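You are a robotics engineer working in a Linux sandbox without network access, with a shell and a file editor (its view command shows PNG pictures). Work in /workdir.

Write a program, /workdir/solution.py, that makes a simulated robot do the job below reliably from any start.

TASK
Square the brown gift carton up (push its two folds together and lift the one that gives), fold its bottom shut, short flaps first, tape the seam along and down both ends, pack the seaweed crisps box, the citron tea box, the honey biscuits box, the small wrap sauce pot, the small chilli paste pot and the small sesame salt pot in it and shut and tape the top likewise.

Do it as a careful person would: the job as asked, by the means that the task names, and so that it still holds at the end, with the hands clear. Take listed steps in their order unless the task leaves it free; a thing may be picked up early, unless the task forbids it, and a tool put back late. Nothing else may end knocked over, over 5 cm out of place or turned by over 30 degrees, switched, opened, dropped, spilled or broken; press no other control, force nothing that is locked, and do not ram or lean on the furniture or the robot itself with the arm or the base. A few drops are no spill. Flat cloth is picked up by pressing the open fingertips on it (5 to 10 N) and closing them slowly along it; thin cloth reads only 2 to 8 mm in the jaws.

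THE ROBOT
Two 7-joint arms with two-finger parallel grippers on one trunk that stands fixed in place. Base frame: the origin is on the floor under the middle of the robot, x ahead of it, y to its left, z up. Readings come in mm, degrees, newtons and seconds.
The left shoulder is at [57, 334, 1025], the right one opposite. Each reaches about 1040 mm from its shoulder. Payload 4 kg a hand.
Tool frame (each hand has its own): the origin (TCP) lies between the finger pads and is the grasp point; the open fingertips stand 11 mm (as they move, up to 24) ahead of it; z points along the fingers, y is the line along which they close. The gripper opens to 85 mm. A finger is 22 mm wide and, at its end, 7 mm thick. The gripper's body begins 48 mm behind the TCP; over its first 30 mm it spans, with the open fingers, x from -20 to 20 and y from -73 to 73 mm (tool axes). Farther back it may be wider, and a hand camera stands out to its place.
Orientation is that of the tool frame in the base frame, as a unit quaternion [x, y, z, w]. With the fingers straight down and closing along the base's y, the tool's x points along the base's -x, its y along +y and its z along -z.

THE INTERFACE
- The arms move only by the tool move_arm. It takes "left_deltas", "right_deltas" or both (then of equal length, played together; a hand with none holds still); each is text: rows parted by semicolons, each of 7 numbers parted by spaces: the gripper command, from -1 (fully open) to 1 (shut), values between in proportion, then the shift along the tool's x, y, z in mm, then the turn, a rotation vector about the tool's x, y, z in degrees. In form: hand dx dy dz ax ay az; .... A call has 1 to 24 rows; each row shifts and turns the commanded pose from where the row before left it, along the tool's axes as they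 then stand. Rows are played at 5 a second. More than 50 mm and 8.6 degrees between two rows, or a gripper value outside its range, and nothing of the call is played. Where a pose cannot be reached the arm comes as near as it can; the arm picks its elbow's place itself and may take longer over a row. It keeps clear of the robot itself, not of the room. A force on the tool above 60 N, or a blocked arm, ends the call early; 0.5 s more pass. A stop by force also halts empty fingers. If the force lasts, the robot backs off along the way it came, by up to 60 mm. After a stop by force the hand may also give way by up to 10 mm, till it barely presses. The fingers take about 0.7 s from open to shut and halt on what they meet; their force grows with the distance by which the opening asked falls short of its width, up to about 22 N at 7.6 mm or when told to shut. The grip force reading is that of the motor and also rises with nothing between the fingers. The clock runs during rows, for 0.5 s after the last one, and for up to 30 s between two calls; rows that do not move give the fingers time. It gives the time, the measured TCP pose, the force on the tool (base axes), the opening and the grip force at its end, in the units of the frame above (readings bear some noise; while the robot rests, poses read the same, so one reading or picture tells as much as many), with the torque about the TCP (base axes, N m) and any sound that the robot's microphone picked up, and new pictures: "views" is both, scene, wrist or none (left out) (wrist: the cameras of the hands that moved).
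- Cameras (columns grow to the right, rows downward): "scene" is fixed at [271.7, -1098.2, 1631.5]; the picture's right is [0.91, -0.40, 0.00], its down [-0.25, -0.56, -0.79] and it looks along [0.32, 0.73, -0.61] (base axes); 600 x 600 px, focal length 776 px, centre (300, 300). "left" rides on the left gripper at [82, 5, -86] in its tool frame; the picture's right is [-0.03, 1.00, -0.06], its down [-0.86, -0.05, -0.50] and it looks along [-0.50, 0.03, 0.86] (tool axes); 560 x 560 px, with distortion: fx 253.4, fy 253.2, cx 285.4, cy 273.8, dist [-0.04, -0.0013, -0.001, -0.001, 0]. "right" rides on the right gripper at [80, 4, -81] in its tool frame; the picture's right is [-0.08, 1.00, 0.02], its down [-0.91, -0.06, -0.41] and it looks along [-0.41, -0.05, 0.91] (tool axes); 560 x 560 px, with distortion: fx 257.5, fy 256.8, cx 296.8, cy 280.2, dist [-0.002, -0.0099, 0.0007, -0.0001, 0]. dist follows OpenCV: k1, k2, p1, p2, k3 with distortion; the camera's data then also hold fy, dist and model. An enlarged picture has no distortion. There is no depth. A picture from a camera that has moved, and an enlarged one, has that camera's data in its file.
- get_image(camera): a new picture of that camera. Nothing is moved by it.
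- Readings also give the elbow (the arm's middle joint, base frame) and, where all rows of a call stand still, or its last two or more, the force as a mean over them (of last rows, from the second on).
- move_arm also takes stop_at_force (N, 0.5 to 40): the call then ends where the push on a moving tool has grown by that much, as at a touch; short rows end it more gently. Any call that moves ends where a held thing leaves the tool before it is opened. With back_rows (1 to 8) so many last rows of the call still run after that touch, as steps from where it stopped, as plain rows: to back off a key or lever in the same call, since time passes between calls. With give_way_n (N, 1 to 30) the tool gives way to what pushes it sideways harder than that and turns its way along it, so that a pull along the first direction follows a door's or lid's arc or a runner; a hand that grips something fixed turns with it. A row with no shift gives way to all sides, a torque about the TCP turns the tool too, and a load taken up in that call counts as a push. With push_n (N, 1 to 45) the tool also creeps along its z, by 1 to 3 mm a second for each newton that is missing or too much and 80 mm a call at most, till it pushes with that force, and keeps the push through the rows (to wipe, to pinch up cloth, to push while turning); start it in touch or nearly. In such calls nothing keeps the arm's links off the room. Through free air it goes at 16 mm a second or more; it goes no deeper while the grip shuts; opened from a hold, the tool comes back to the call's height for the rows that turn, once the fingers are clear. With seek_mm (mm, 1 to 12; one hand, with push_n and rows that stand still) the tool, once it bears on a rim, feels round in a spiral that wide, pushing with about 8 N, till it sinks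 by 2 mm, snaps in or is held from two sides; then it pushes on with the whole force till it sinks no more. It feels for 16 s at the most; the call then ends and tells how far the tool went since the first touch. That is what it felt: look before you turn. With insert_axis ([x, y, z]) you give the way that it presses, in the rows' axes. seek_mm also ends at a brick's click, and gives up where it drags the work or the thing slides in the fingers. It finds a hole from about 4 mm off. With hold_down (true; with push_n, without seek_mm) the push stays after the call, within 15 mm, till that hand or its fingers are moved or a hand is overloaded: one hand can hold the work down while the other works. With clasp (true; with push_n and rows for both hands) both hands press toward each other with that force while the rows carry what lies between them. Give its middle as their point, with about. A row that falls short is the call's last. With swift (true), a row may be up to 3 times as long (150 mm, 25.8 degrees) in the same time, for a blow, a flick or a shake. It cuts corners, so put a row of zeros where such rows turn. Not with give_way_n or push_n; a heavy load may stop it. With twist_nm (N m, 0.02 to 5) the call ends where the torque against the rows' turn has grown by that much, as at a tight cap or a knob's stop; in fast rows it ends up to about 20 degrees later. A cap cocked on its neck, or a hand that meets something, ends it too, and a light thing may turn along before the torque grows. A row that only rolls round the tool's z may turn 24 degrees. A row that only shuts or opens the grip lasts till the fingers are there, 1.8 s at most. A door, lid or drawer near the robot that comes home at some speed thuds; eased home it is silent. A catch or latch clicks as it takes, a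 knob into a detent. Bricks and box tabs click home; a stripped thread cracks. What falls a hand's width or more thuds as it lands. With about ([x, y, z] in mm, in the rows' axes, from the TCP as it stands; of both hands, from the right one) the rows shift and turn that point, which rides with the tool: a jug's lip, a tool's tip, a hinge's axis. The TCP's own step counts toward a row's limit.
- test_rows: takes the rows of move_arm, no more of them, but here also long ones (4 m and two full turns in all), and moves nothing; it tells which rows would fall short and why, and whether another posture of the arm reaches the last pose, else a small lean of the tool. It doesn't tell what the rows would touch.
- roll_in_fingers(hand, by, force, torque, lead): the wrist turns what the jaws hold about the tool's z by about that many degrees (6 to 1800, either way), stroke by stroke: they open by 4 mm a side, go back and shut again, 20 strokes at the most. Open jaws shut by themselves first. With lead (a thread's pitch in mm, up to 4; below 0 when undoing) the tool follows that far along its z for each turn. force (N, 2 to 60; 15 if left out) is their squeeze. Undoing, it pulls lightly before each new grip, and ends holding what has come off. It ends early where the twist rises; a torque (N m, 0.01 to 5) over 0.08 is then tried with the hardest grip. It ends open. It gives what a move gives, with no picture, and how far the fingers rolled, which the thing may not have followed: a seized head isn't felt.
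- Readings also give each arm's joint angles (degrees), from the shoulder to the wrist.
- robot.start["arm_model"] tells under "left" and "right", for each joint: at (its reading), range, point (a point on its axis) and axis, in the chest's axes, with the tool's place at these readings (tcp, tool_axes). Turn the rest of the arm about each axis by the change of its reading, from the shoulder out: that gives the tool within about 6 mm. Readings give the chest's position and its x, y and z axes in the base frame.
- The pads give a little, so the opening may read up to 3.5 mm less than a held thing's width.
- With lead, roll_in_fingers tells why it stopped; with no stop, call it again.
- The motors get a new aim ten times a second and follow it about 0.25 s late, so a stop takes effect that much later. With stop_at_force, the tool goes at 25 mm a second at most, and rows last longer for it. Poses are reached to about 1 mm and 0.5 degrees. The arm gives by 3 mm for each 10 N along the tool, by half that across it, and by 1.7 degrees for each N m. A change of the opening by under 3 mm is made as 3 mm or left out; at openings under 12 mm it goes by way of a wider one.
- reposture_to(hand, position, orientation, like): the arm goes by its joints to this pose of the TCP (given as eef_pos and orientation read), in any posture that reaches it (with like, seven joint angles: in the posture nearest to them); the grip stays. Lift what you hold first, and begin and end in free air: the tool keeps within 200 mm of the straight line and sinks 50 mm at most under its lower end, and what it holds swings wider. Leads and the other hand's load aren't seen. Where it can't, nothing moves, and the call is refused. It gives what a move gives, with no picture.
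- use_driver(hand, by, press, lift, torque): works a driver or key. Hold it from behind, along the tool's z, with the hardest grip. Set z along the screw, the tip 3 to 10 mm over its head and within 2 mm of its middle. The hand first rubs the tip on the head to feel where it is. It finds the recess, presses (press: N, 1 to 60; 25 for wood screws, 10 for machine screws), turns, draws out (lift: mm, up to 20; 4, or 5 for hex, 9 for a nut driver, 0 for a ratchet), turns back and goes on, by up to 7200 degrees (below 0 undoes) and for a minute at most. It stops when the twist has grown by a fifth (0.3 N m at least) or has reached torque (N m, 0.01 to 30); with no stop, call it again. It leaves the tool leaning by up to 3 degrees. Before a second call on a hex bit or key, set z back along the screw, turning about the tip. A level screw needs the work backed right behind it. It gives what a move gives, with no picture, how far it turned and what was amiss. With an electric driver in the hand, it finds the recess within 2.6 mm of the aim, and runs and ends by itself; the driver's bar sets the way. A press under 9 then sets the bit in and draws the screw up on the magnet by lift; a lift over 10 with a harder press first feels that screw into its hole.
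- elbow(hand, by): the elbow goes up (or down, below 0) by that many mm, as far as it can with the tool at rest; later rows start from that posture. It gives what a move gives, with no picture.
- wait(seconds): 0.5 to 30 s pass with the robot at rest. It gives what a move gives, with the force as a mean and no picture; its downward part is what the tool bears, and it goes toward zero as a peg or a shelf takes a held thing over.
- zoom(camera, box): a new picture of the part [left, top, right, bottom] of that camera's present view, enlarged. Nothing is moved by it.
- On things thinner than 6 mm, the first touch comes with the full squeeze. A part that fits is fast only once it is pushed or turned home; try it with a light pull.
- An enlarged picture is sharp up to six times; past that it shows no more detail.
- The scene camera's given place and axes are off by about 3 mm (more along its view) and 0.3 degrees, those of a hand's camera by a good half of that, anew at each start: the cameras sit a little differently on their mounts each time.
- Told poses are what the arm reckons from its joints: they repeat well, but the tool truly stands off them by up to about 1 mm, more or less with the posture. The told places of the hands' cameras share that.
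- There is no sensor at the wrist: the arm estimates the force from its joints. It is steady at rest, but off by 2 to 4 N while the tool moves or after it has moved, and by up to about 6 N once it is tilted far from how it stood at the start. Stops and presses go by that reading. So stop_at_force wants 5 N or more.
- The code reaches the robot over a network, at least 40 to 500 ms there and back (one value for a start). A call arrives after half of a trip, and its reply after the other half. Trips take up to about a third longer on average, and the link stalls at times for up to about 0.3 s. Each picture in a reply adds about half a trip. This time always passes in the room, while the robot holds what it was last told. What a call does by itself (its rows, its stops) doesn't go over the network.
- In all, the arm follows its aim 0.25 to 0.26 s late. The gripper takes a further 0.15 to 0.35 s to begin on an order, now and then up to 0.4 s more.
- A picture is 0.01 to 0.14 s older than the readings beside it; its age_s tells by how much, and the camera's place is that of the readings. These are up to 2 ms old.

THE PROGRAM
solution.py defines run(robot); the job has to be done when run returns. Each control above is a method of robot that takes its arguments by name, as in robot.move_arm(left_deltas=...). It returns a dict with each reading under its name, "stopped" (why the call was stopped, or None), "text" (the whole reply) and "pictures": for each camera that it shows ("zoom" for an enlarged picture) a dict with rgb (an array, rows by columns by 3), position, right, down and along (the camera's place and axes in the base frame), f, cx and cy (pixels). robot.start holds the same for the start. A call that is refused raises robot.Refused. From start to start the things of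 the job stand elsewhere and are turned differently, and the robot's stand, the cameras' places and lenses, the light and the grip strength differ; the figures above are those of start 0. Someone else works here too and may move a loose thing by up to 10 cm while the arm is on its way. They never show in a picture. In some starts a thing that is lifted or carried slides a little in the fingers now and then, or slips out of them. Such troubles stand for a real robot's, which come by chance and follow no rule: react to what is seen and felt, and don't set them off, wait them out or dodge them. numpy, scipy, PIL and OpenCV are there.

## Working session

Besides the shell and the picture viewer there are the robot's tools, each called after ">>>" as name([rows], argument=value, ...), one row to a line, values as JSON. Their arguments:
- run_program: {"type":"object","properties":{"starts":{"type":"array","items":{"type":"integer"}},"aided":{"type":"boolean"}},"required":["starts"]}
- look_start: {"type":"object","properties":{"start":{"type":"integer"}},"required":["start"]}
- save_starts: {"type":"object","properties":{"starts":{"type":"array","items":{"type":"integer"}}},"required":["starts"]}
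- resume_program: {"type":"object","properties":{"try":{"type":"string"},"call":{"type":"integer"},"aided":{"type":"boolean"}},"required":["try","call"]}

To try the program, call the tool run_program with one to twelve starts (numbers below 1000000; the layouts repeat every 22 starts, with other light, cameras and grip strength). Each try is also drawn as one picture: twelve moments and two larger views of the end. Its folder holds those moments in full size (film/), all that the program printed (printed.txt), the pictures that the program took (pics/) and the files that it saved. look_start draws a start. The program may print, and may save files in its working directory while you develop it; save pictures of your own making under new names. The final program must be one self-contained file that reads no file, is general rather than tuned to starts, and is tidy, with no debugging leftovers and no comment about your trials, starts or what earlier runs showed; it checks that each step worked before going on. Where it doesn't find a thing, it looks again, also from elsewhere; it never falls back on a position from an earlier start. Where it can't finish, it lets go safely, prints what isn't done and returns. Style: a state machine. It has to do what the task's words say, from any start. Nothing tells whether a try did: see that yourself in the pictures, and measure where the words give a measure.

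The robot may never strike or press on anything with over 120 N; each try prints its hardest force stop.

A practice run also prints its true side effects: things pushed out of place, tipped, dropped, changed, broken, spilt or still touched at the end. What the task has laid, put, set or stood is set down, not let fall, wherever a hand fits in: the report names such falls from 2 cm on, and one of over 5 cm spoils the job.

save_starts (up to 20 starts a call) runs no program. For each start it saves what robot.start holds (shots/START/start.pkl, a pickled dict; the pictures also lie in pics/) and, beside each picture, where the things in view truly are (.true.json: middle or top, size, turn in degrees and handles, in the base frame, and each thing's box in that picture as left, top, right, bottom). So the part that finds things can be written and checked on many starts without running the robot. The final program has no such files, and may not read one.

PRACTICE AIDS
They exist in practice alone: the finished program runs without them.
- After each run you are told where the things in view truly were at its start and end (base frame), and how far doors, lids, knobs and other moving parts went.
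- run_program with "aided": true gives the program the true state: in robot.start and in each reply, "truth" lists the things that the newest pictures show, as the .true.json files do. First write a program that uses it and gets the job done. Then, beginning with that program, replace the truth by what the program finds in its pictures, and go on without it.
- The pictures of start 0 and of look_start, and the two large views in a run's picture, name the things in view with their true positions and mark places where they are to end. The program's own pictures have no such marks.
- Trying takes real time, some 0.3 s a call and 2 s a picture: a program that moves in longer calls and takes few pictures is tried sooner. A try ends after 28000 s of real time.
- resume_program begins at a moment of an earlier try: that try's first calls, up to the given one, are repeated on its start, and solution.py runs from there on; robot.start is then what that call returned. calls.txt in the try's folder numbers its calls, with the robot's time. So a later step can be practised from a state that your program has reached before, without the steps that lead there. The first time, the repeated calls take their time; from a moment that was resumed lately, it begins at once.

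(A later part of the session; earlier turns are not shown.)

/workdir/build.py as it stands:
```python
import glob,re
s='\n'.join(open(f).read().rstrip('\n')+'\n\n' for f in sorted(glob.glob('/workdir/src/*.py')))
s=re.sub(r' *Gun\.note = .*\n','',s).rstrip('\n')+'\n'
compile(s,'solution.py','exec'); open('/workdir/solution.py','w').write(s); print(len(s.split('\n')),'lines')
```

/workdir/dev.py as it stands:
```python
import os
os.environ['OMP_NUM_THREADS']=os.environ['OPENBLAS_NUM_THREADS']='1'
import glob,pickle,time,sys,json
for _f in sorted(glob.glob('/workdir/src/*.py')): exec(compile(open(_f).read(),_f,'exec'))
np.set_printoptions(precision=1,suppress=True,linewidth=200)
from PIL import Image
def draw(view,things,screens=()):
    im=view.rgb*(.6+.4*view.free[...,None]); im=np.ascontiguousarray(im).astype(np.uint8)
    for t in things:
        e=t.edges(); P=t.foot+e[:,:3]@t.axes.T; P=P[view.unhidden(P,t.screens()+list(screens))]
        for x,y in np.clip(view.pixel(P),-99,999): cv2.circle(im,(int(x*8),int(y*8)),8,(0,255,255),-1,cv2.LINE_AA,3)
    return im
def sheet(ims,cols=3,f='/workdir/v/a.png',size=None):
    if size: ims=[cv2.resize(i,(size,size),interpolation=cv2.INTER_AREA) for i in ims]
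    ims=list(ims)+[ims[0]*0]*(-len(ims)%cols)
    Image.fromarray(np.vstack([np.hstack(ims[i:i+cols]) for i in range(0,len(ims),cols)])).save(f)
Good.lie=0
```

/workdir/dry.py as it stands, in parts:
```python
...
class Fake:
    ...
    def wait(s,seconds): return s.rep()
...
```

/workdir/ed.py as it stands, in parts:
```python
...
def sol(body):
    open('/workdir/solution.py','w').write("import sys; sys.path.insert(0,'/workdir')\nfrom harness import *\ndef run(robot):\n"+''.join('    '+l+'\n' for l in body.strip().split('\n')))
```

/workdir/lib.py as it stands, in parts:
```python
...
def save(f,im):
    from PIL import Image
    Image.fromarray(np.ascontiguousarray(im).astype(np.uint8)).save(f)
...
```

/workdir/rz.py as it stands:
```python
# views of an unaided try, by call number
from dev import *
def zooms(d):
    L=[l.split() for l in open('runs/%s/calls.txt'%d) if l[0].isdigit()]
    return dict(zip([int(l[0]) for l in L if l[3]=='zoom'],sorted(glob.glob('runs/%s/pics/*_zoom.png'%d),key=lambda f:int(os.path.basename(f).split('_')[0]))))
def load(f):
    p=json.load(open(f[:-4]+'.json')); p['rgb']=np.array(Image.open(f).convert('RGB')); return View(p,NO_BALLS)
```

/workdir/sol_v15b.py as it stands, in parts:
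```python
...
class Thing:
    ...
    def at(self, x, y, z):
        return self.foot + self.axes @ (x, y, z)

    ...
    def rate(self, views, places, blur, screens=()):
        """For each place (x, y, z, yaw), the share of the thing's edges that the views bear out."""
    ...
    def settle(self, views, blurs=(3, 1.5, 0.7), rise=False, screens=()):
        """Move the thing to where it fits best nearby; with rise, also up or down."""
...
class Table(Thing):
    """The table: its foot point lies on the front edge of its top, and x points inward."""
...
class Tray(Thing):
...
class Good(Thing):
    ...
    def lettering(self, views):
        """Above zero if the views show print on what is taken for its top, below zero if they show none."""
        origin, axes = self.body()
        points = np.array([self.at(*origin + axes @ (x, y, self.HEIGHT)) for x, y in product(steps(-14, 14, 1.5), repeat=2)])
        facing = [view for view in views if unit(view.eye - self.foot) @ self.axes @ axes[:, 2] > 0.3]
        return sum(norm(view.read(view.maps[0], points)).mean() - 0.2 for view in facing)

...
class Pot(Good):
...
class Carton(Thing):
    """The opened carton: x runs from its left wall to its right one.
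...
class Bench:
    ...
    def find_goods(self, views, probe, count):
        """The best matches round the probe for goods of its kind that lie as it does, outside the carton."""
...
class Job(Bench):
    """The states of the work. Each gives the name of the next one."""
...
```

```bash
cd /workdir && grep -n "def squeeze" -B22 -A45 src/b_robot.py; grep -n "def creep" -A22 src/b_robot.py; cat ed.py; cat harness.py
```

```text
230-        if held < 0.6 * depth:
231-            raise Trouble('the %s hand finds nothing to press on' % hand)
232-
233-    def jaws(self, **widths):
234-        widths = {h: width for h, width in widths.items() if abs(width - self.opening[h]) > 0.5}
235-        if widths:
236-            self.opening.update(widths)
237-            self.move({h: [self.aim[h]] for h in widths})
238-
239-    def nip(self, hand, width):
240-        """Close lightly on something frail: much more than a millimetre under its width the jaws would crush it."""
241-        for squeeze in (0.7, 0.8, 0.9, 1, 1, 1.1):
242-            self.jaws(**{hand: width + 4})
243-            self.jaws(**{hand: width - squeeze})
244-            if self.grip_force(hand) > 0.65:
245-                return True
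246-        return False
247-
248-    def grip_force(self, hand):
249-        """The mean of a few readings; a single one is too noisy for a light grip."""
250-        return np.mean([self.call('wait', seconds=0.5)[hand + '_gripper_force'] for _ in range(3)])
251-
252:    def squeeze(self, hand, width, by):
253-        """Ask for less than the width; tells whether the fingers were halted near it."""
254-        self.jaws(**{hand: width - by})
255-        return abs(self.width(hand) - width) < max(5.5, by - 15)
256-
257-    def room(self, hand, postures, solids):
258-        """The arm's distances from each solid, the trunk and the other arm: a column for each posture."""
259-        balls = self.arm[hand].balls(postures, self.hand(hand))
260-        trunk = gap_to_solids(balls[:, 5:], [self.trunk]) + 20
261-        return np.vstack([gaps_to_solids(balls, solids), trunk, gap_to_balls(balls, self.balls(OTHER[hand])) - 10])
262-
263-    def best(self, hand, way, ranges, solids, width=0, wanted=12, others=None, fussy=2):
264-        """The arguments for way() that give the clearest and easiest poses, and their merit (0 at best).
265-
266-        Each range lists the values of one argument, the preferred ones first.
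267-        """
268-        arm, rated = self.arm[hand], []
269-        balls = np.vstack([hand_balls(width), self.load[hand]])
270-        for ranked in product(*map(enumerate, ranges)):
271-            ranks, choice = zip(*ranked)
272-            poses = way(*choice)
273-            if max(map(arm.stretch, poses)) < 0:
274-                swept = carried(balls, *map(np.array, zip(*poses[:1] + fill_in([poses], 15, 10)[0])))
275-                gap = gap_to_solids(swept, solids).min()
276-                gap = gap if others is None else min(gap, gap_to_balls(swept, others).min() - 10)
277-                rated.append((2 * min(gap - wanted, 0) + 8 * min(gap, 0) - fussy * sum(ranks), choice, poses))
278-        winner = None, -np.inf
279-        for merit, choice, poses in sorted(rated, key=lambda entry: -entry[0])[:25]:
280-            if merit > max(winner[1] + 1, -90):
281-                ways, ease = arm.follow(poses)
282-                if others is not None and ease[0] > 0:
283-                    ease = [min(e, gap_to_balls(arm.balls(w[::2], NO_BALLS), others).min() - 15) for w, e in zip(ways, ease)]
284-                merit += min(max(ease) - 18, 0)
285-                if max(ease) > 1 and merit > winner[1]:
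286-                    winner = choice, merit
287-        return winner
288-
289-    def approach(self, hand, poses, solids, others=None, then=None):
290-        """Bring the hand to the first pose; where the robot picks another posture than asked, the way is planned anew."""
291-        for _ in range(4):
292-            if self.travel(hand, self.way_to(hand, poses, solids, others, then), poses[0]):
293-                return
294-        if norm(self.aim[hand][0] - poses[0][0]) > 1:
295-            raise Trouble('the %s arm does not keep to its way' % hand)
296-
297-    def way_to(self, hand, poses, solids, others, then):
217:    def creep(self, hand, pose):
218-        """Go to the pose, but stop short at anything that is in the way."""
219-        if self.go(hand, pose, step=5, stop_at_force=9):
220-            raise Trouble('the %s hand met something on its way' % hand)
221-
222-    def bear(self, hand, push, depth, point=np.zeros(3), loose=False):
223-        """Push on till the tool is held back by that depth, at about a newton a millimetre, or a loose thing slides."""
224-        held = -np.inf
225-        for _ in range(7):
226-            before, held = held, -self.lag(hand, point) @ push
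227-            if abs(depth - held) < 1 or loose and 0.6 * depth < held < before + 0.2 < depth:
228-                return
229-            self.shift(hand, (depth - held) * push, step=3)
230-        if held < 0.6 * depth:
231-            raise Trouble('the %s hand finds nothing to press on' % hand)
232-
233-    def jaws(self, **widths):
234-        widths = {h: width for h, width in widths.items() if abs(width - self.opening[h]) > 0.5}
235-        if widths:
236-            self.opening.update(widths)
237-            self.move({h: [self.aim[h]] for h in widths})
238-
239-    def nip(self, hand, width):
def sub(p,a,b,n=1):
    p='/workdir/'+({'a':'src/a_base.py','b':'src/b_robot.py','c':'src/c_sight.py','d':'src/d_things.py','e':'src/e_bench.py','f':'src/f_job.py'}.get(p,p)); s=open(p).read()
    assert s.count(a)==n,(s.count(a),a); open(p,'w').write(s.replace(a,b))
def cut(p,a,z,b):
    """replace from a up to (not including) z"""
    p='/workdir/'+({'a':'src/a_base.py','b':'src/b_robot.py','c':'src/c_sight.py','d':'src/d_things.py','e':'src/e_bench.py','f':'src/f_job.py'}.get(p,p)); s=open(p).read()
    assert s.count(a)==1,(s.count(a),a); i=s.index(a); j=s.index(z,i+1) if z else len(s); open(p,'w').write(s[:i]+b+s[j:])
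def sol(body):
    open('/workdir/solution.py','w').write("import sys; sys.path.insert(0,'/workdir')\nfrom harness import *\ndef run(robot):\n"+''.join('    '+l+'\n' for l in body.strip().split('\n')))
# dev harness: logging, overlays, checkpoints
from dev import *
import dev,traceback
T0=time.time(); N=[0]; TRUTH={}; FRESH=[]; SPENT=Counter()
def log(*a): print(re.sub(r'(?<=\[) +| +(?=\])|(?<=\S ) +','',' '.join(map(str,a))),file=open('log.txt','a'))
_call=Rig.call
def call(s,name,**k):
    t=time.time()
    try: r=_call(s,name,**k)
    except s.robot.Refused as e: log('   REFUSED',name,k.get('hand'),*([np.degrees(s.posture(k['hand'])).round(),np.round(k['like'])] if 'no way' in str(e) else [str(e)[:200]])); N[0]-=1; raise
    finally: N[0]+=1; SPENT[name]+=time.time()-t
    line=[f'{x.name}:{x.lineno}' for x in traceback.extract_stack() if 'f_job' in x.filename or 'solution' in x.filename][-1:]
    heard=[l for l in r['text'].split('\n') if l.startswith('heard')]
    hs=[h for h in HANDS if h+'_deltas' in k or k.get('hand')==h]
    print(N[0],name[:4],*line,*[f"{h[0]} p{s.pose(h)[0]} lag{s.lag(h) if name=='move_arm' else ''} F{s.force(h)} w{s.width(h):.1f}/{s.reading[h+'_gripper_force']} q{np.degrees(s.posture(h)).round().astype(int)}" for h in hs],*heard,r.get('stopped') or '',file=open('moves.txt','a'))
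    if name=='reposture_to' and not r['stopped']:
        d=np.abs(np.degrees(s.posture(k['hand']))-k['like']).max()
        if d>5: log('  ',N[0],'STRAY %.0f'%d,k['hand'],*line,np.round(k['like']),np.degrees(s.posture(k['hand'])).round())
    if heard: log('  ',N[0],*line,*heard)
    if r.get('truth') and name=='zoom':
        FRESH[:]=[t['name'].replace('brown gift ','') for t in r['truth']]; TRUTH.update(zip(FRESH,r['truth']))
    return r
Rig.call=call
_vi=View.__init__
def vi(s,p,b): _vi(s,p,b); s.raw=(p,b); s.n=N[0]
View.__init__=vi
def angles(): return ' '.join(''.join(w[0] for w in k.split()[1:3])+'=%g'%TRUTH[k]['now'] for k in sorted(FRESH,key=lambda k:k.split()[:0:-1]) if abs(TRUTH[k].get('now',0))>1.5 and 'back wall' not in k)
def error(t):
    if not FRESH: return ''
    if isinstance(t,Carton):
        for a,b in(('carton left wall','carton right wall'),('carton','carton back wall')):
            if a in FRESH and b in FRESH: return 'err %s '%(t.middle()-(np.array(TRUTH[a]['centre'])+TRUTH[b]['centre'])/2)+angles()
        return angles()
    if isinstance(t,FlatCarton) and 'carton' in FRESH: C=TRUTH['carton']; return 'err %s'%(t.foot-C['centre']-80*heading(C['yaw'])+2*UP)
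    C=[TRUTH[k] for k in FRESH if k.endswith(t.NAME) and 'goal' not in k]
    if C: C=min(C,key=lambda c:norm(t.foot-c['centre'])); return 'err %s %.0f'%(t.foot-[*C['centre'][:2],C['foot_top_z'][0]],(t.yaw-C['yaw']+90)%180-90)
    return ''
VIEWS=[]; _view=Rig.view
def view(s,*a,**k): VIEWS.append(_view(s,*a,**k)); return VIEWS[-1]
Rig.view=view
def keep(tag,things,before=None):
    if VIEWS:
        sheet([draw(v,things) for v in VIEWS],len(VIEWS),'o_%03d_%s.jpg'%(N[0],tag))
        pickle.dump(([v.raw for v in VIEWS],things,before,{k:TRUTH[k] for k in FRESH}),open('v_%03d_%s.pkl'%(N[0],tag),'wb'))
    VIEWS.clear()
def say(tag,t): log('  ',N[0],tag,t.NAME,t.foot,'%.1f'%t.yaw,'s=%.2f'%t.score,*['%s=%.0f'%(k[0],v) for k,v in t.angle.items() if abs(v)>1.5],error(t))
LAST=[None]; _seek=Thing.seek
def seek(s,*a,**k): LAST[0]=s; return _seek(s,*a,**k)
Thing.seek=seek
def wrap(name):
    f=getattr(Bench,name)
    def g(s,t,*a,**k):
        VIEWS.clear(); before=deepcopy(t); r=None
        try: r=f(s,t,*a,**k); return r
        finally: o=r if isinstance(r,Thing) else LAST[0]; say(name,o); keep(name,[o],before)
    setattr(Bench,name,g)
wrap('locate'); wrap('confirm')
_se=FallenGun.search
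def se(s,views,*a):
    before=deepcopy(s); r=_se(s,views,*a); T=TRUTH.get('red tape gun') if 'red tape gun' in FRESH else None
    log('  ',N[0],'search %.2f'%s.score,s.at(-94,-16.5,29),Rotation.from_matrix(s.axes).as_euler('ZYX',degrees=True),T and (T['handles'],T['yaw'],T.get('tilt')))
    VIEWS[:]=views; keep('search',[s],(before,a[:2])); return r
FallenGun.search=se
_ip=Job.is_packed
def ip(s,v):
    r=_ip(s,v); say('packed %s'%r,LAST[0]); VIEWS[:]=[v]; keep('packed',[LAST[0]]); return r
Job.is_packed=ip
_plan=Bench.plan
def plan(s,hand,way,*a,**k):
    c=_plan(s,hand,way,*a,**k)
    if '_gun' in way.__qualname__: log('   plan',c)
    return c
Bench.plan=plan
def restore(robot,folder,n):
    job,state=pickle.load(open(f'/workdir/runs/{folder}/ck_{n:03d}.pkl','rb')); job.rig.robot=robot; N[0]=n; return job,state
def checkpoint(job,state):
    robot,job.rig.robot=job.rig.robot,None; pickle.dump((job,state),open('ck_%03d.pkl'%N[0],'wb')); job.rig.robot=robot
    log(N[0],state.upper(),'t=%.0f real=%.0f'%(job.rig.reading['time'],time.time()-T0))
def steps_of(robot,resume=None,count=99,state=None,fix=None,troubles=3,until=None):
    job,st=restore(robot,*resume) if resume else (Job(robot),'survey'); state=state or st
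    if fix: fix(job)
    failed=state.startswith('!'); state=state.strip('!'); visits=Counter()
    while state and count and state!=until:
        checkpoint(job,'!'*failed+state); count-=1; was=state; visits[state,job.taped,job.packed]+=1
        if visits[state,job.taped,job.packed]>(20 if state=='inspect' else 10): break
        try: state,failed=job.recover(state) if failed else getattr(job,state)(),False
        except Exception as e:
            log('FAILED',N[0],repr(e)[:150],*[f'{x.name}:{x.lineno}' for x in traceback.extract_tb(e.__traceback__)][1:]); failed=True; troubles-=1
            if not troubles or 'gun is not to be' in str(e) or not isinstance(e,(Trouble,robot.Refused)): break
        finally:
            if was=='survey':
                log('  survey',*['%s %.2f'%(t.NAME[-3:],t.score)+(' '+error(t) if error(t) and max(map(abs,map(float,re.findall(r'-?[\d.]+',error(t))[:3])))>3 else '') for t in job.things()])
            keep(was,job.things())
    checkpoint(job,'!'*failed+(state or 'end'))
    return job
def probe(job,tag='',cams=('scene',),save=False):
    rig=job.rig; seen={}
    for c in cams:
        r=rig.call('get_image',camera=c); seen.update({t['name'].replace('brown gift ',''):t for t in r['truth']})
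        if save: Image.fromarray(r['pictures'][c]['rgb']).save('p_%03d_%s.jpg'%(N[0],c))
    FRESH[:]=list(seen); TRUTH.update(seen); C=job.carton; A=C.axes
    at=''
    for k in('carton','carton back wall'):
        if k in seen: at+=' %s'%((np.array(seen[k]['centre'])-C.foot)@A)+(' y%.0f'%(seen[k]['yaw']-C.yaw) if k=='carton' else '')
    log('  P',N[0],tag,angles(),at,*[f"{h[0]} lag{rig.lag(h)@A} F{rig.force(h)@A}" for h in HANDS])
def stepwise(job,cams=('scene',),every=3):
    """every listed pose becomes a call of its own, followed by a probe"""
    mv=Rig.move
    def move(s,paths,**k):
        n=len(list(paths.values())[0])
        for i in range(0,n,every):
            r=mv(s,{h:list(p)[i:i+every] for h,p in paths.items()},**k)
            if max(norm(s.lag(h)) for h in HANDS)>1.6: probe(job,[x.lineno for x in traceback.extract_stack() if 'f_job' in x.filename][-1],cams)
        return r
    Rig.move=move
def gunshot(job,tag=''):
    rig=job.rig; v=rig.view('right'); VIEWS.pop(); p,A=rig.pose('right'); g,G=job.grip; R=A@G.T; o=p-R@g; t=TRUTH.get('red tape gun')
    c,h=[(np.array(x)-o)@R for x in (t['centre'],t['handles'][0])]
    pickle.dump((v.raw,(p,A),job.grip,c,h),open('g_%03d.pkl'%N[0],'wb'))
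    log('  G',N[0],tag,c,h,'th%.1f'%np.degrees(np.arctan2(h[2]-c[2],c[0]-h[0])),rig.reading['right_gripper_force'])
_sg=Gun.seen_grip
def sg(v,pose,grip):
    try: return _sg(v,pose,grip)
    finally:
        t=TRUTH.get('red tape gun'); th=''; c=h=None
        if t: R=pose[1]@grip[1].T; c,h=[(np.array(x)-pose[0])@R+grip[0] for x in (t['centre'],t['handles'][0])]; th='true %s %.1f'%(c,np.degrees(np.arctan2(h[2]-c[2],c[0]-h[0])))
        pickle.dump((v.raw,pose,grip,c,h),open('g_%03d.pkl'%N[0],'wb')); log('  ',N[0],'grip',Gun.note[0],'s=%.2f'%Gun.note[1],th)
Gun.seen_grip=staticmethod(sg)

def dropping(robot,plan):
    """dev only: let go of the gun part way through the given carries; plan maps (state,taped) to a count"""
    rnd=np.random.default_rng(int(abs(robot.start['right_eef_pos'][0])*10)); tr=Rig.travel; plan=Counter(plan)
    def travel(s,hand,way,pose):
        fr=sys._getframe(3); key=fr.f_code.co_name,getattr(fr.f_locals.get('self'),'taped',0)
        if hand=='right' and len(s.load[hand]) and plan[key]>0:
            plan[key]-=1; way=way[:max(2,int(len(way)*rnd.uniform(.1,.95)))]; p,R=s.arm[hand].forward(way[-1])[:2]
            tr(s,hand,way,(p[0],R[0])); s.load[hand]=NO_BALLS; s.jaws(right=60); s.call('wait',seconds=1.5); log('DROPPED',N[0],p[0])
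            raise Trouble('dropped')
        return tr(s,hand,way,pose)
    Rig.travel=travel

def dropping_goods(robot,which,seed=0,shares=None):
    """dev only: let go of goods part way through their carries (numbered from 0)"""
    rnd=np.random.default_rng(seed); tr=Rig.travel; n=[-1]
    def travel(s,hand,way,pose):
        fr=sys._getframe(3)
        if len(s.load[hand]) and fr.f_code.co_name=='pack':
            n[0]+=1
            if n[0] in which:
                way=way[:max(2,int(len(way)*(shares[list(which).index(n[0])] if shares else rnd.uniform(.05,1.05))))]; p,R=s.arm[hand].forward(way[-1])[:2]
                tr(s,hand,way,(p[0],R[0])); r=s.call('get_image',camera=hand)
                name=min((t for t in r['truth'] if t['name'][-3:] in('box','pot') and 'goal' not in t['name']),key=lambda t:norm(p[0]-t['centre']))['name']
                s.load[hand]=NO_BALLS; s.jaws(**{hand:min(85,s.width(hand)+6)}); s.call('wait',seconds=3)
                T={t['name']:t for c in('scene','left','right') for t in s.call('get_image',camera=c)['truth']}.get(name,{}); C=fr.f_locals['self'].carton
                log('DROPPED',N[0],name,'from',(p[0]-C.foot)@C.axes,'to',T and (np.array(T['centre'])-C.foot)@C.axes,'tilt',T.get('tilt'))
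                raise Trouble('dropped')
        return tr(s,hand,way,pose)
    Rig.travel=travel
Good.lie=0
_fa=Bench.find_all_goods; _fg=Bench.find_goods
def fg(s,views,probe,count):
    if len(views)>1 and not probe.lie: pickle.dump(([v.raw for v in views],s.things(),probe,dict(TRUTH)),open('w_%03d.pkl'%N[0],'wb'))
    return _fg(s,views,probe,count)
def fa(s,*a):
    try: return _fa(s,*a)
    finally:
        if a[1:] and a[1]: log('  ',N[0],'goods',*['%s%d %.2f %s;'%(g.NAME,g.lie,g.score,error(g)) for g in s.goods])
Bench.find_goods=fg; Bench.find_all_goods=fa
def sync(job,robot,n):
    rig=job.rig; rig.reading.update(robot.start); N[0]=n; job.held={}
    for h in HANDS: rig.aim[h]=rig.pose(h); rig.opening[h]=rig.width(h); rig.load[h]=NO_BALLS
def tipping(job,good,lie,yaw):
    """dev only: lay an upright good over on the table"""
    for spot in job.relay_spots(good,lie):
        for hand in HANDS:
            for tilt,(w,az) in product((55,-35,65),good.GRIPS):
                put,a=job.handling(hand,spot,w,az,tilt,80,good); fetch,b=job.handling(hand,good,w,az,tilt,80,good) if a>-25 else (0,-99)
                if b>-25:
                    job.reach(hand,fetch(),min(85,w+13),then=put()); job.pick_up(hand,good,w,fetch); job.reach(hand,put()); job.set_down(hand,put()); job.goods[job.goods.index(good)]=spot; return spot

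def watching():
    """dev only: the gun's true place in the hand after every move while it is held"""
    cl=Rig.call; J=[None]; gg=Job.grasp_gun
    def grasp(job,grip,then=None):
        J[0]=None; gg(job,grip,then); J[0]=job
        log('   grip',grip[0],'tilt %.0f'%np.degrees(np.arccos(-grip[1][2,2])),'cant',job.cant,'lag',job.rig.lag('right')@job.gun.axes,'w',job.rig.width('right')); gunshot(job,'grasped')
    def call(s,name,**k):
        r=cl(s,name,**k)
        if name!='zoom' and J[0] and J[0].held.get('right') is J[0].gun and type(J[0].gun) is Gun and len(s.load['right']):
            R=s.pose('right')[1]@J[0].grip[1].T; gunshot(J[0],name[:4]+' down %s'%(-R[2]).round(2).tolist())
        return r
    Job.grasp_gun=grasp; Rig.call=call
```

```bash
cd /workdir && python3 -c "
from ed import *
sol('''
print(robot.start['text'][:900])
r=robot.get_image(camera='right'); Image.fromarray(r['pictures']['right']['rgb']).save('r.png')
for t in r['truth']:
    if 'sesame' in t['name'] or 'tray' in t['name'] or t['name']=='brown gift carton': print(t)
r=robot.wait(seconds=1); print(r['right_width'],r['right_gripper_force'])
''')"
```

```text
(no output)
```

>>> resume_program(try="108_start185", call=299, aided=true)

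```text
start 185: the program ran to its end; ended at 786 s after 2 calls; force stops 0; side effects: none; picture: runs/109_start185/film.png
truly, at the start (base frame, mm): brown gift carton middle [675.0, -173.0, 741.0], turned -97.0 degrees; seaweed crisps box middle [777.0, 211.0, 761.0], turned -18.0 degrees; brown gift carton inside top [636.0, -169.0, 822.0], turned -97.0 degrees; citron tea box middle [727.0, 53.0, 761.0], turned -28.0 degrees; honey biscuits box middle [749.0, 130.0, 761.0], turned -37.0 degrees; small wrap sauce pot middle [668.0, 153.0, 761.0], turned -44.0 degrees; small chilli paste pot middle [619.0, 62.0, 761.0], turned 106.0 degrees; small sesame salt pot middle [692.0, 221.0, 761.0], turned 54.0 degrees; brown gift carton front bottom flap middle [590.0, -163.0, 741.0], turned to 0.0 degrees (shut 90.0, open 0.0); brown gift carton left bottom flap middle [596.0, -139.0, 747.0], turned to 0.0 degrees (shut 90.0, open 0.0); brown gift carton back bottom flap middle [570.0, -322.0, 750.0], turned to 0.0 degrees (shut 90.0, open 0.0); brown gift carton right bottom flap middle [571.0, -347.0, 744.0], turned to -0.0 degrees (shut 90.0, open 0.0); brown gift carton left wall middle [678.0, -148.0, 747.0], turned to 2.0 degrees (shut 90.0, open 0.0); brown gift carton back wall middle [656.0, -332.0, 750.0], turned to 178.0 degrees (shut 90.0, open 0.0); brown gift carton right wall middle [653.0, -357.0, 744.0], turned to 2.0 degrees (shut 90.0, open 0.0); brown gift carton left top flap middle [760.0, -158.0, 747.0], turned to 0.0 degrees (shut 90.0, open 0.0)
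truly, at the end (base frame, mm): brown gift carton middle [746.0, -206.0, 786.0], turned -91.0 degrees; seaweed crisps box middle [777.0, 211.0, 761.0], turned -18.0 degrees; brown gift carton inside top [664.0, -204.0, 747.0], turned -91.0 degrees; citron tea box middle [726.0, 54.0, 761.0], turned -28.0 degrees; honey biscuits box middle [749.0, 130.0, 761.0], turned -37.0 degrees; small wrap sauce pot middle [667.0, -148.0, 764.0], turned 27.0 degrees; small chilli paste pot middle [666.0, -208.0, 762.0], turned -87.0 degrees; small sesame salt pot middle [704.0, -48.0, 757.0], turned 62.0 degrees; brown gift carton left wall middle [666.0, -101.0, 786.0], turned to 87.6 degrees (shut 90.0, open 0.0); brown gift carton left bottom flap middle [667.0, -142.0, 745.0], turned to 89.9 degrees (shut 90.0, open 0.0); brown gift carton left top flap middle [666.0, -101.0, 869.0], turned to 0.0 degrees (shut 90.0, open 0.0); brown gift carton back bottom flap middle [623.0, -210.0, 741.0], turned to 90.2 degrees (shut 90.0, open 0.0); goods tray middle [705.0, 133.0, 745.0], turned 162.0 degrees; brown gift carton back wall middle [582.0, -209.0, 786.0], turned to 92.4 degrees (shut 90.0, open 0.0); brown gift carton front bottom flap middle [705.0, -205.0, 741.0], turned to 90.2 degrees (shut 90.0, open 0.0); brown gift carton back top flap middle [583.0, -209.0, 873.0], turned to 1.1 degrees (shut 90.0, open 0.0)
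truly, parts that move: brown gift carton front bottom flap turns from 90 (shut) to 0 (open) degrees: 0 at the start, -0.5 to 90.3 on the way, 90.2 at the end; brown gift carton left bottom flap turns from 90 (shut) to 0 (open) degrees: 0 at the start, 0 to 92.2 on the way, 89.9 at the end; brown gift carton back bottom flap turns from 90 (shut) to 0 (open) degrees: 0 at the start, 0 to 90.3 on the way, 90.2 at the end; brown gift carton right bottom flap turns from 90 (shut) to 0 (open) degrees: -0 at the start, -0 to 92 on the way, 89.9 at the end; brown gift carton left wall turns from 90 (shut) to 0 (open) degrees: 2 at the start, 2 to 91.4 on the way, 87.6 at the end; brown gift carton back wall turns from 90 (shut) to 0 (open) degrees: 178 at the start, 45 to 178 on the way, 92.4 at the end; brown gift carton right wall turns from 90 (shut) to 0 (open) degrees: 2 at the start, 2 to 135 on the way, 87.6 at the end; brown gift carton left top flap turns from 90 (shut) to 0 (open) degrees: 0 at the start, 0 to 0 on the way, 0 at the end
time: 783.2
left_eef_pos: [437.5, 524.5, 1084.6]
left_orientation: [0.991, -0.001, 0.131, -0.002]
left_wrist_force: [-0.5, -0.4, -0.7]
left_mean force: [-0.53, -0.42, -0.72]
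left_wrist_torque: [0.02, -0.15, -0.06]
left_width: 61.9
left_gripper_force: 0.0
left_joint angles: [24.9, 10.6, 70.1, 96.1, -21.6, 70.2, 49.8]
left_elbow: [139.8, 304.0, 1437.0]
right_eef_pos: [624.2, -30.1, 768.4]
right_orientation: [0.505, 0.857, -0.052, 0.089]
right_wrist_force: [1.7, 1.1, 1.2]
right_mean force: [1.67, 1.06, 1.14]
right_wrist_torque: [-0.31, 0.1, -0.22]
right_width: 46.8
right_gripper_force: 0.0
right_joint angles: [30.6, 61.5, -7.1, 58.5, 20.3, 62.8, 75.0]
right_elbow: [381.0, -146.9, 1225.9]
right joints allow a turn about the tool's z of: [290.0, -110.0]
chest position: [0.1, 0.0, 1025.0]
chest axes: [[1.0, 0.0, 0.0], [0.0, 1.0, 0.0], [0.0, 0.0, 1.0]]
{'name': 'brown gift carton', 'centre': [746.0, -206.0, 786.0], 'size': [210.0, 91.0, 4.0], 'yaw': -91.0, 'tilt': 90, 'foot_top_z': [741.0, 832.0]}
{'name': 'small sesame salt pot', 'centre': [704.0, -48.0, 757.0], 'size': [54.0, 54.0, 36.0], 'yaw': 62.0, 'tilt': 0, 'foot_top_z': [739.0, 775.0]}
{'name': 'goods tray', 'centre': [705.0, 133.0, 745.0], 'size': [180.0, 250.0, 12.0], 'yaw': 162.0, 'tilt': 0, 'foot_top_z': [739.0, 751.0]}
46.8 0.1
```

```bash
cd /workdir && python3 build.py && cat > r185.py <<'E'
from rz import *
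Z=zooms('108_start185')
j=Job.__new__(Job); j.table=Table((540,0,739),0); j.tray=Tray((705,133,739),162); j.carton=Carton((664,-204,739),-91,lying=False,floored=True)
ims=[]
for calls in ((312,315,318),(334,336,339),(354,357,360),(385,387,390)):
    V=[load(Z[c]) for c in calls]; j.goods=[]
    found=[g for k in (Pot,Box) for lie in range(len(k.LIES)) for g in j.find_goods(V,k(j.tray.foot,0,lie),3 if k is Box else 1)]
    for g in found:
        P=np.array([(*g.at(x,0,0),g.yaw) for x in (-45,-30,0,30,45)])
        print(calls[0],g.NAME,g.lie,g.foot,'%.0f %.2f'%(g.yaw,g.score),'let %.2f'%g.lettering(V),(100*g.rate(V,P,1)).round(),[round(g.rate([v],P[2:3],1)[0],2) for v in V])
    p=Pot((704,-48,739),0); p.settle(V,rise=True); print('   real',p.foot,p.score,p.lettering(V))
    ims+=[draw(v,found) for v in V]
sheet(ims[:6],3,size=480)
E
./py r185.py
```

```text
2165 lines
312 pot 1 [588.8 129.6 739. ] 82 0.43 let 0.00 [27. 37. 42. 31. 28.] [np.float64(0.49), np.float64(0.35), np.float64(0.42)]
312 pot 1 [590.3 141.9 739. ] 81 0.41 let 0.00 [35. 41. 41. 29. 26.] [np.float64(0.48), np.float64(0.32), np.float64(0.42)]
312 box 0 [726.   54.2 744.7] -28 0.66 let 0.44 [10. 22. 59. 16.  9.] [np.float64(0.61), np.float64(0.56), np.float64(0.59)]
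312 box 0 [748.5 129.8 744.5] -37 0.61 let 0.36 [ 8. 16. 53. 14.  5.] [np.float64(0.52), np.float64(0.52), np.float64(0.56)]
312 box 0 [776.  210.7 743.9] -18 0.59 let 0.42 [ 7. 13. 50. 16.  5.] [np.float64(0.51), np.float64(0.44), np.float64(0.55)]
312 box 1 [728.  58. 743.] 152 0.53 let 0.05 [-2. -0. 14.  4. -1.] [np.float64(0.31), np.float64(0.15), np.float64(-0.05)]
312 box 1 [745.8 126.  743. ] 143 0.50 let 0.17 [-1.  4. 14.  4.  1.] [np.float64(0.2), np.float64(0.05), np.float64(0.17)]
312 box 1 [774.5 206.3 743. ] 162 0.49 let 0.00 [-4.  1. 13.  2.  3.] [np.float64(0.16), np.float64(-0.01), np.float64(0.25)]
   real [704.  -46.7 740.3] 0.5212961112037193 0.0390618
334 pot 1 [590.5 142.1 739. ] 81 0.39 let 0.00 [37. 43. 41. 29. 26.] [np.float64(0.5), np.float64(0.31), np.float64(0.4)]
334 box 0 [726.   54.3 745. ] -28 0.66 let 0.45 [11. 22. 59. 16.  9.] [np.float64(0.61), np.float64(0.55), np.float64(0.59)]
334 box 0 [748.5 129.8 744.8] -37 0.60 let 0.37 [ 9. 16. 53. 14.  5.] [np.float64(0.53), np.float64(0.51), np.float64(0.56)]
334 box 0 [776.  210.7 744.2] -18 0.59 let 0.41 [ 7. 13. 50. 16.  5.] [np.float64(0.52), np.float64(0.44), np.float64(0.55)]
334 box 1 [727.7  58.2 743. ] 152 0.53 let 0.03 [-3. -1. 13.  4. -1.] [np.float64(0.3), np.float64(0.13), np.float64(-0.03)]
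334 box 1 [745.7 126.2 743. ] 143 0.50 let 0.17 [-1.  4. 14.  3.  0.] [np.float64(0.2), np.float64(0.03), np.float64(0.18)]
334 box 1 [774.3 206.3 743. ] 162 0.48 let 0.00 [-4.  0. 13.  1.  3.] [np.float64(0.17), np.float64(-0.01), np.float64(0.24)]
   real [703.5 -46.5 740.8] 0.5393379076276583 0.017167464
354 pot 1 [590.3 140.  739. ] 81 0.40 let 0.00 [35. 41. 41. 30. 26.] [np.float64(0.48), np.float64(0.31), np.float64(0.42)]
354 box 0 [726.2  54.3 744.8] -28 0.65 let 0.44 [11. 22. 59. 16. 10.] [np.float64(0.61), np.float64(0.55), np.float64(0.58)]
354 box 0 [748.7 129.8 744.5] -37 0.61 let 0.37 [ 8. 16. 53. 13.  5.] [np.float64(0.53), np.float64(0.51), np.float64(0.56)]
354 box 0 [776.3 210.7 744. ] -18 0.59 let 0.41 [ 7. 13. 50. 16.  5.] [np.float64(0.52), np.float64(0.43), np.float64(0.55)]
354 box 1 [728.  58. 743.] 152 0.53 let 0.03 [-3. -1. 14.  4. -0.] [np.float64(0.3), np.float64(0.16), np.float64(-0.04)]
354 box 1 [751.3 133.7 743. ] 143 0.52 let 0.00 [-2.  1. 11.  3. -1.] [np.float64(0.11), np.float64(0.05), np.float64(0.18)]
354 box 1 [774.7 206.3 743. ] 162 0.48 let 0.00 [-4.  1. 13.  1.  3.] [np.float64(0.16), np.float64(-0.01), np.float64(0.25)]
   real [704.  -46.7 740.3] 0.5295005658197746 0.011358872
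385 pot 1 [590.3 140.7 739. ] 81 0.38 let 0.00 [34. 41. 40. 29. 24.] [np.float64(0.49), np.float64(0.28), np.float64(0.42)]
385 box 0 [726.   54.2 745. ] -28 0.65 let 0.45 [11. 22. 58. 16.  9.] [np.float64(0.61), np.float64(0.54), np.float64(0.58)]
385 box 0 [748.5 129.7 744.7] -37 0.59 let 0.36 [ 7. 15. 52. 13.  5.] [np.float64(0.52), np.float64(0.49), np.float64(0.55)]
385 box 0 [776.  210.7 744.2] -18 0.57 let 0.41 [ 7. 12. 49. 16.  5.] [np.float64(0.5), np.float64(0.42), np.float64(0.55)]
385 box 1 [728.  58. 743.] 152 0.53 let 0.04 [-3. -1. 14.  4. -1.] [np.float64(0.32), np.float64(0.14), np.float64(-0.05)]
385 box 1 [751.  133.7 743. ] 143 0.51 let 0.00 [-2. -0. 11.  2. -1.] [np.float64(0.11), np.float64(0.05), np.float64(0.17)]
385 box 1 [777.5 215.2 743. ] 162 0.49 let 0.00 [-4. -3.  6. -4. -0.] [np.float64(0.06), np.float64(0.02), np.float64(0.11)]
   real [703.8 -46.8 740.5] 0.5314521850437417 0.014171705
```

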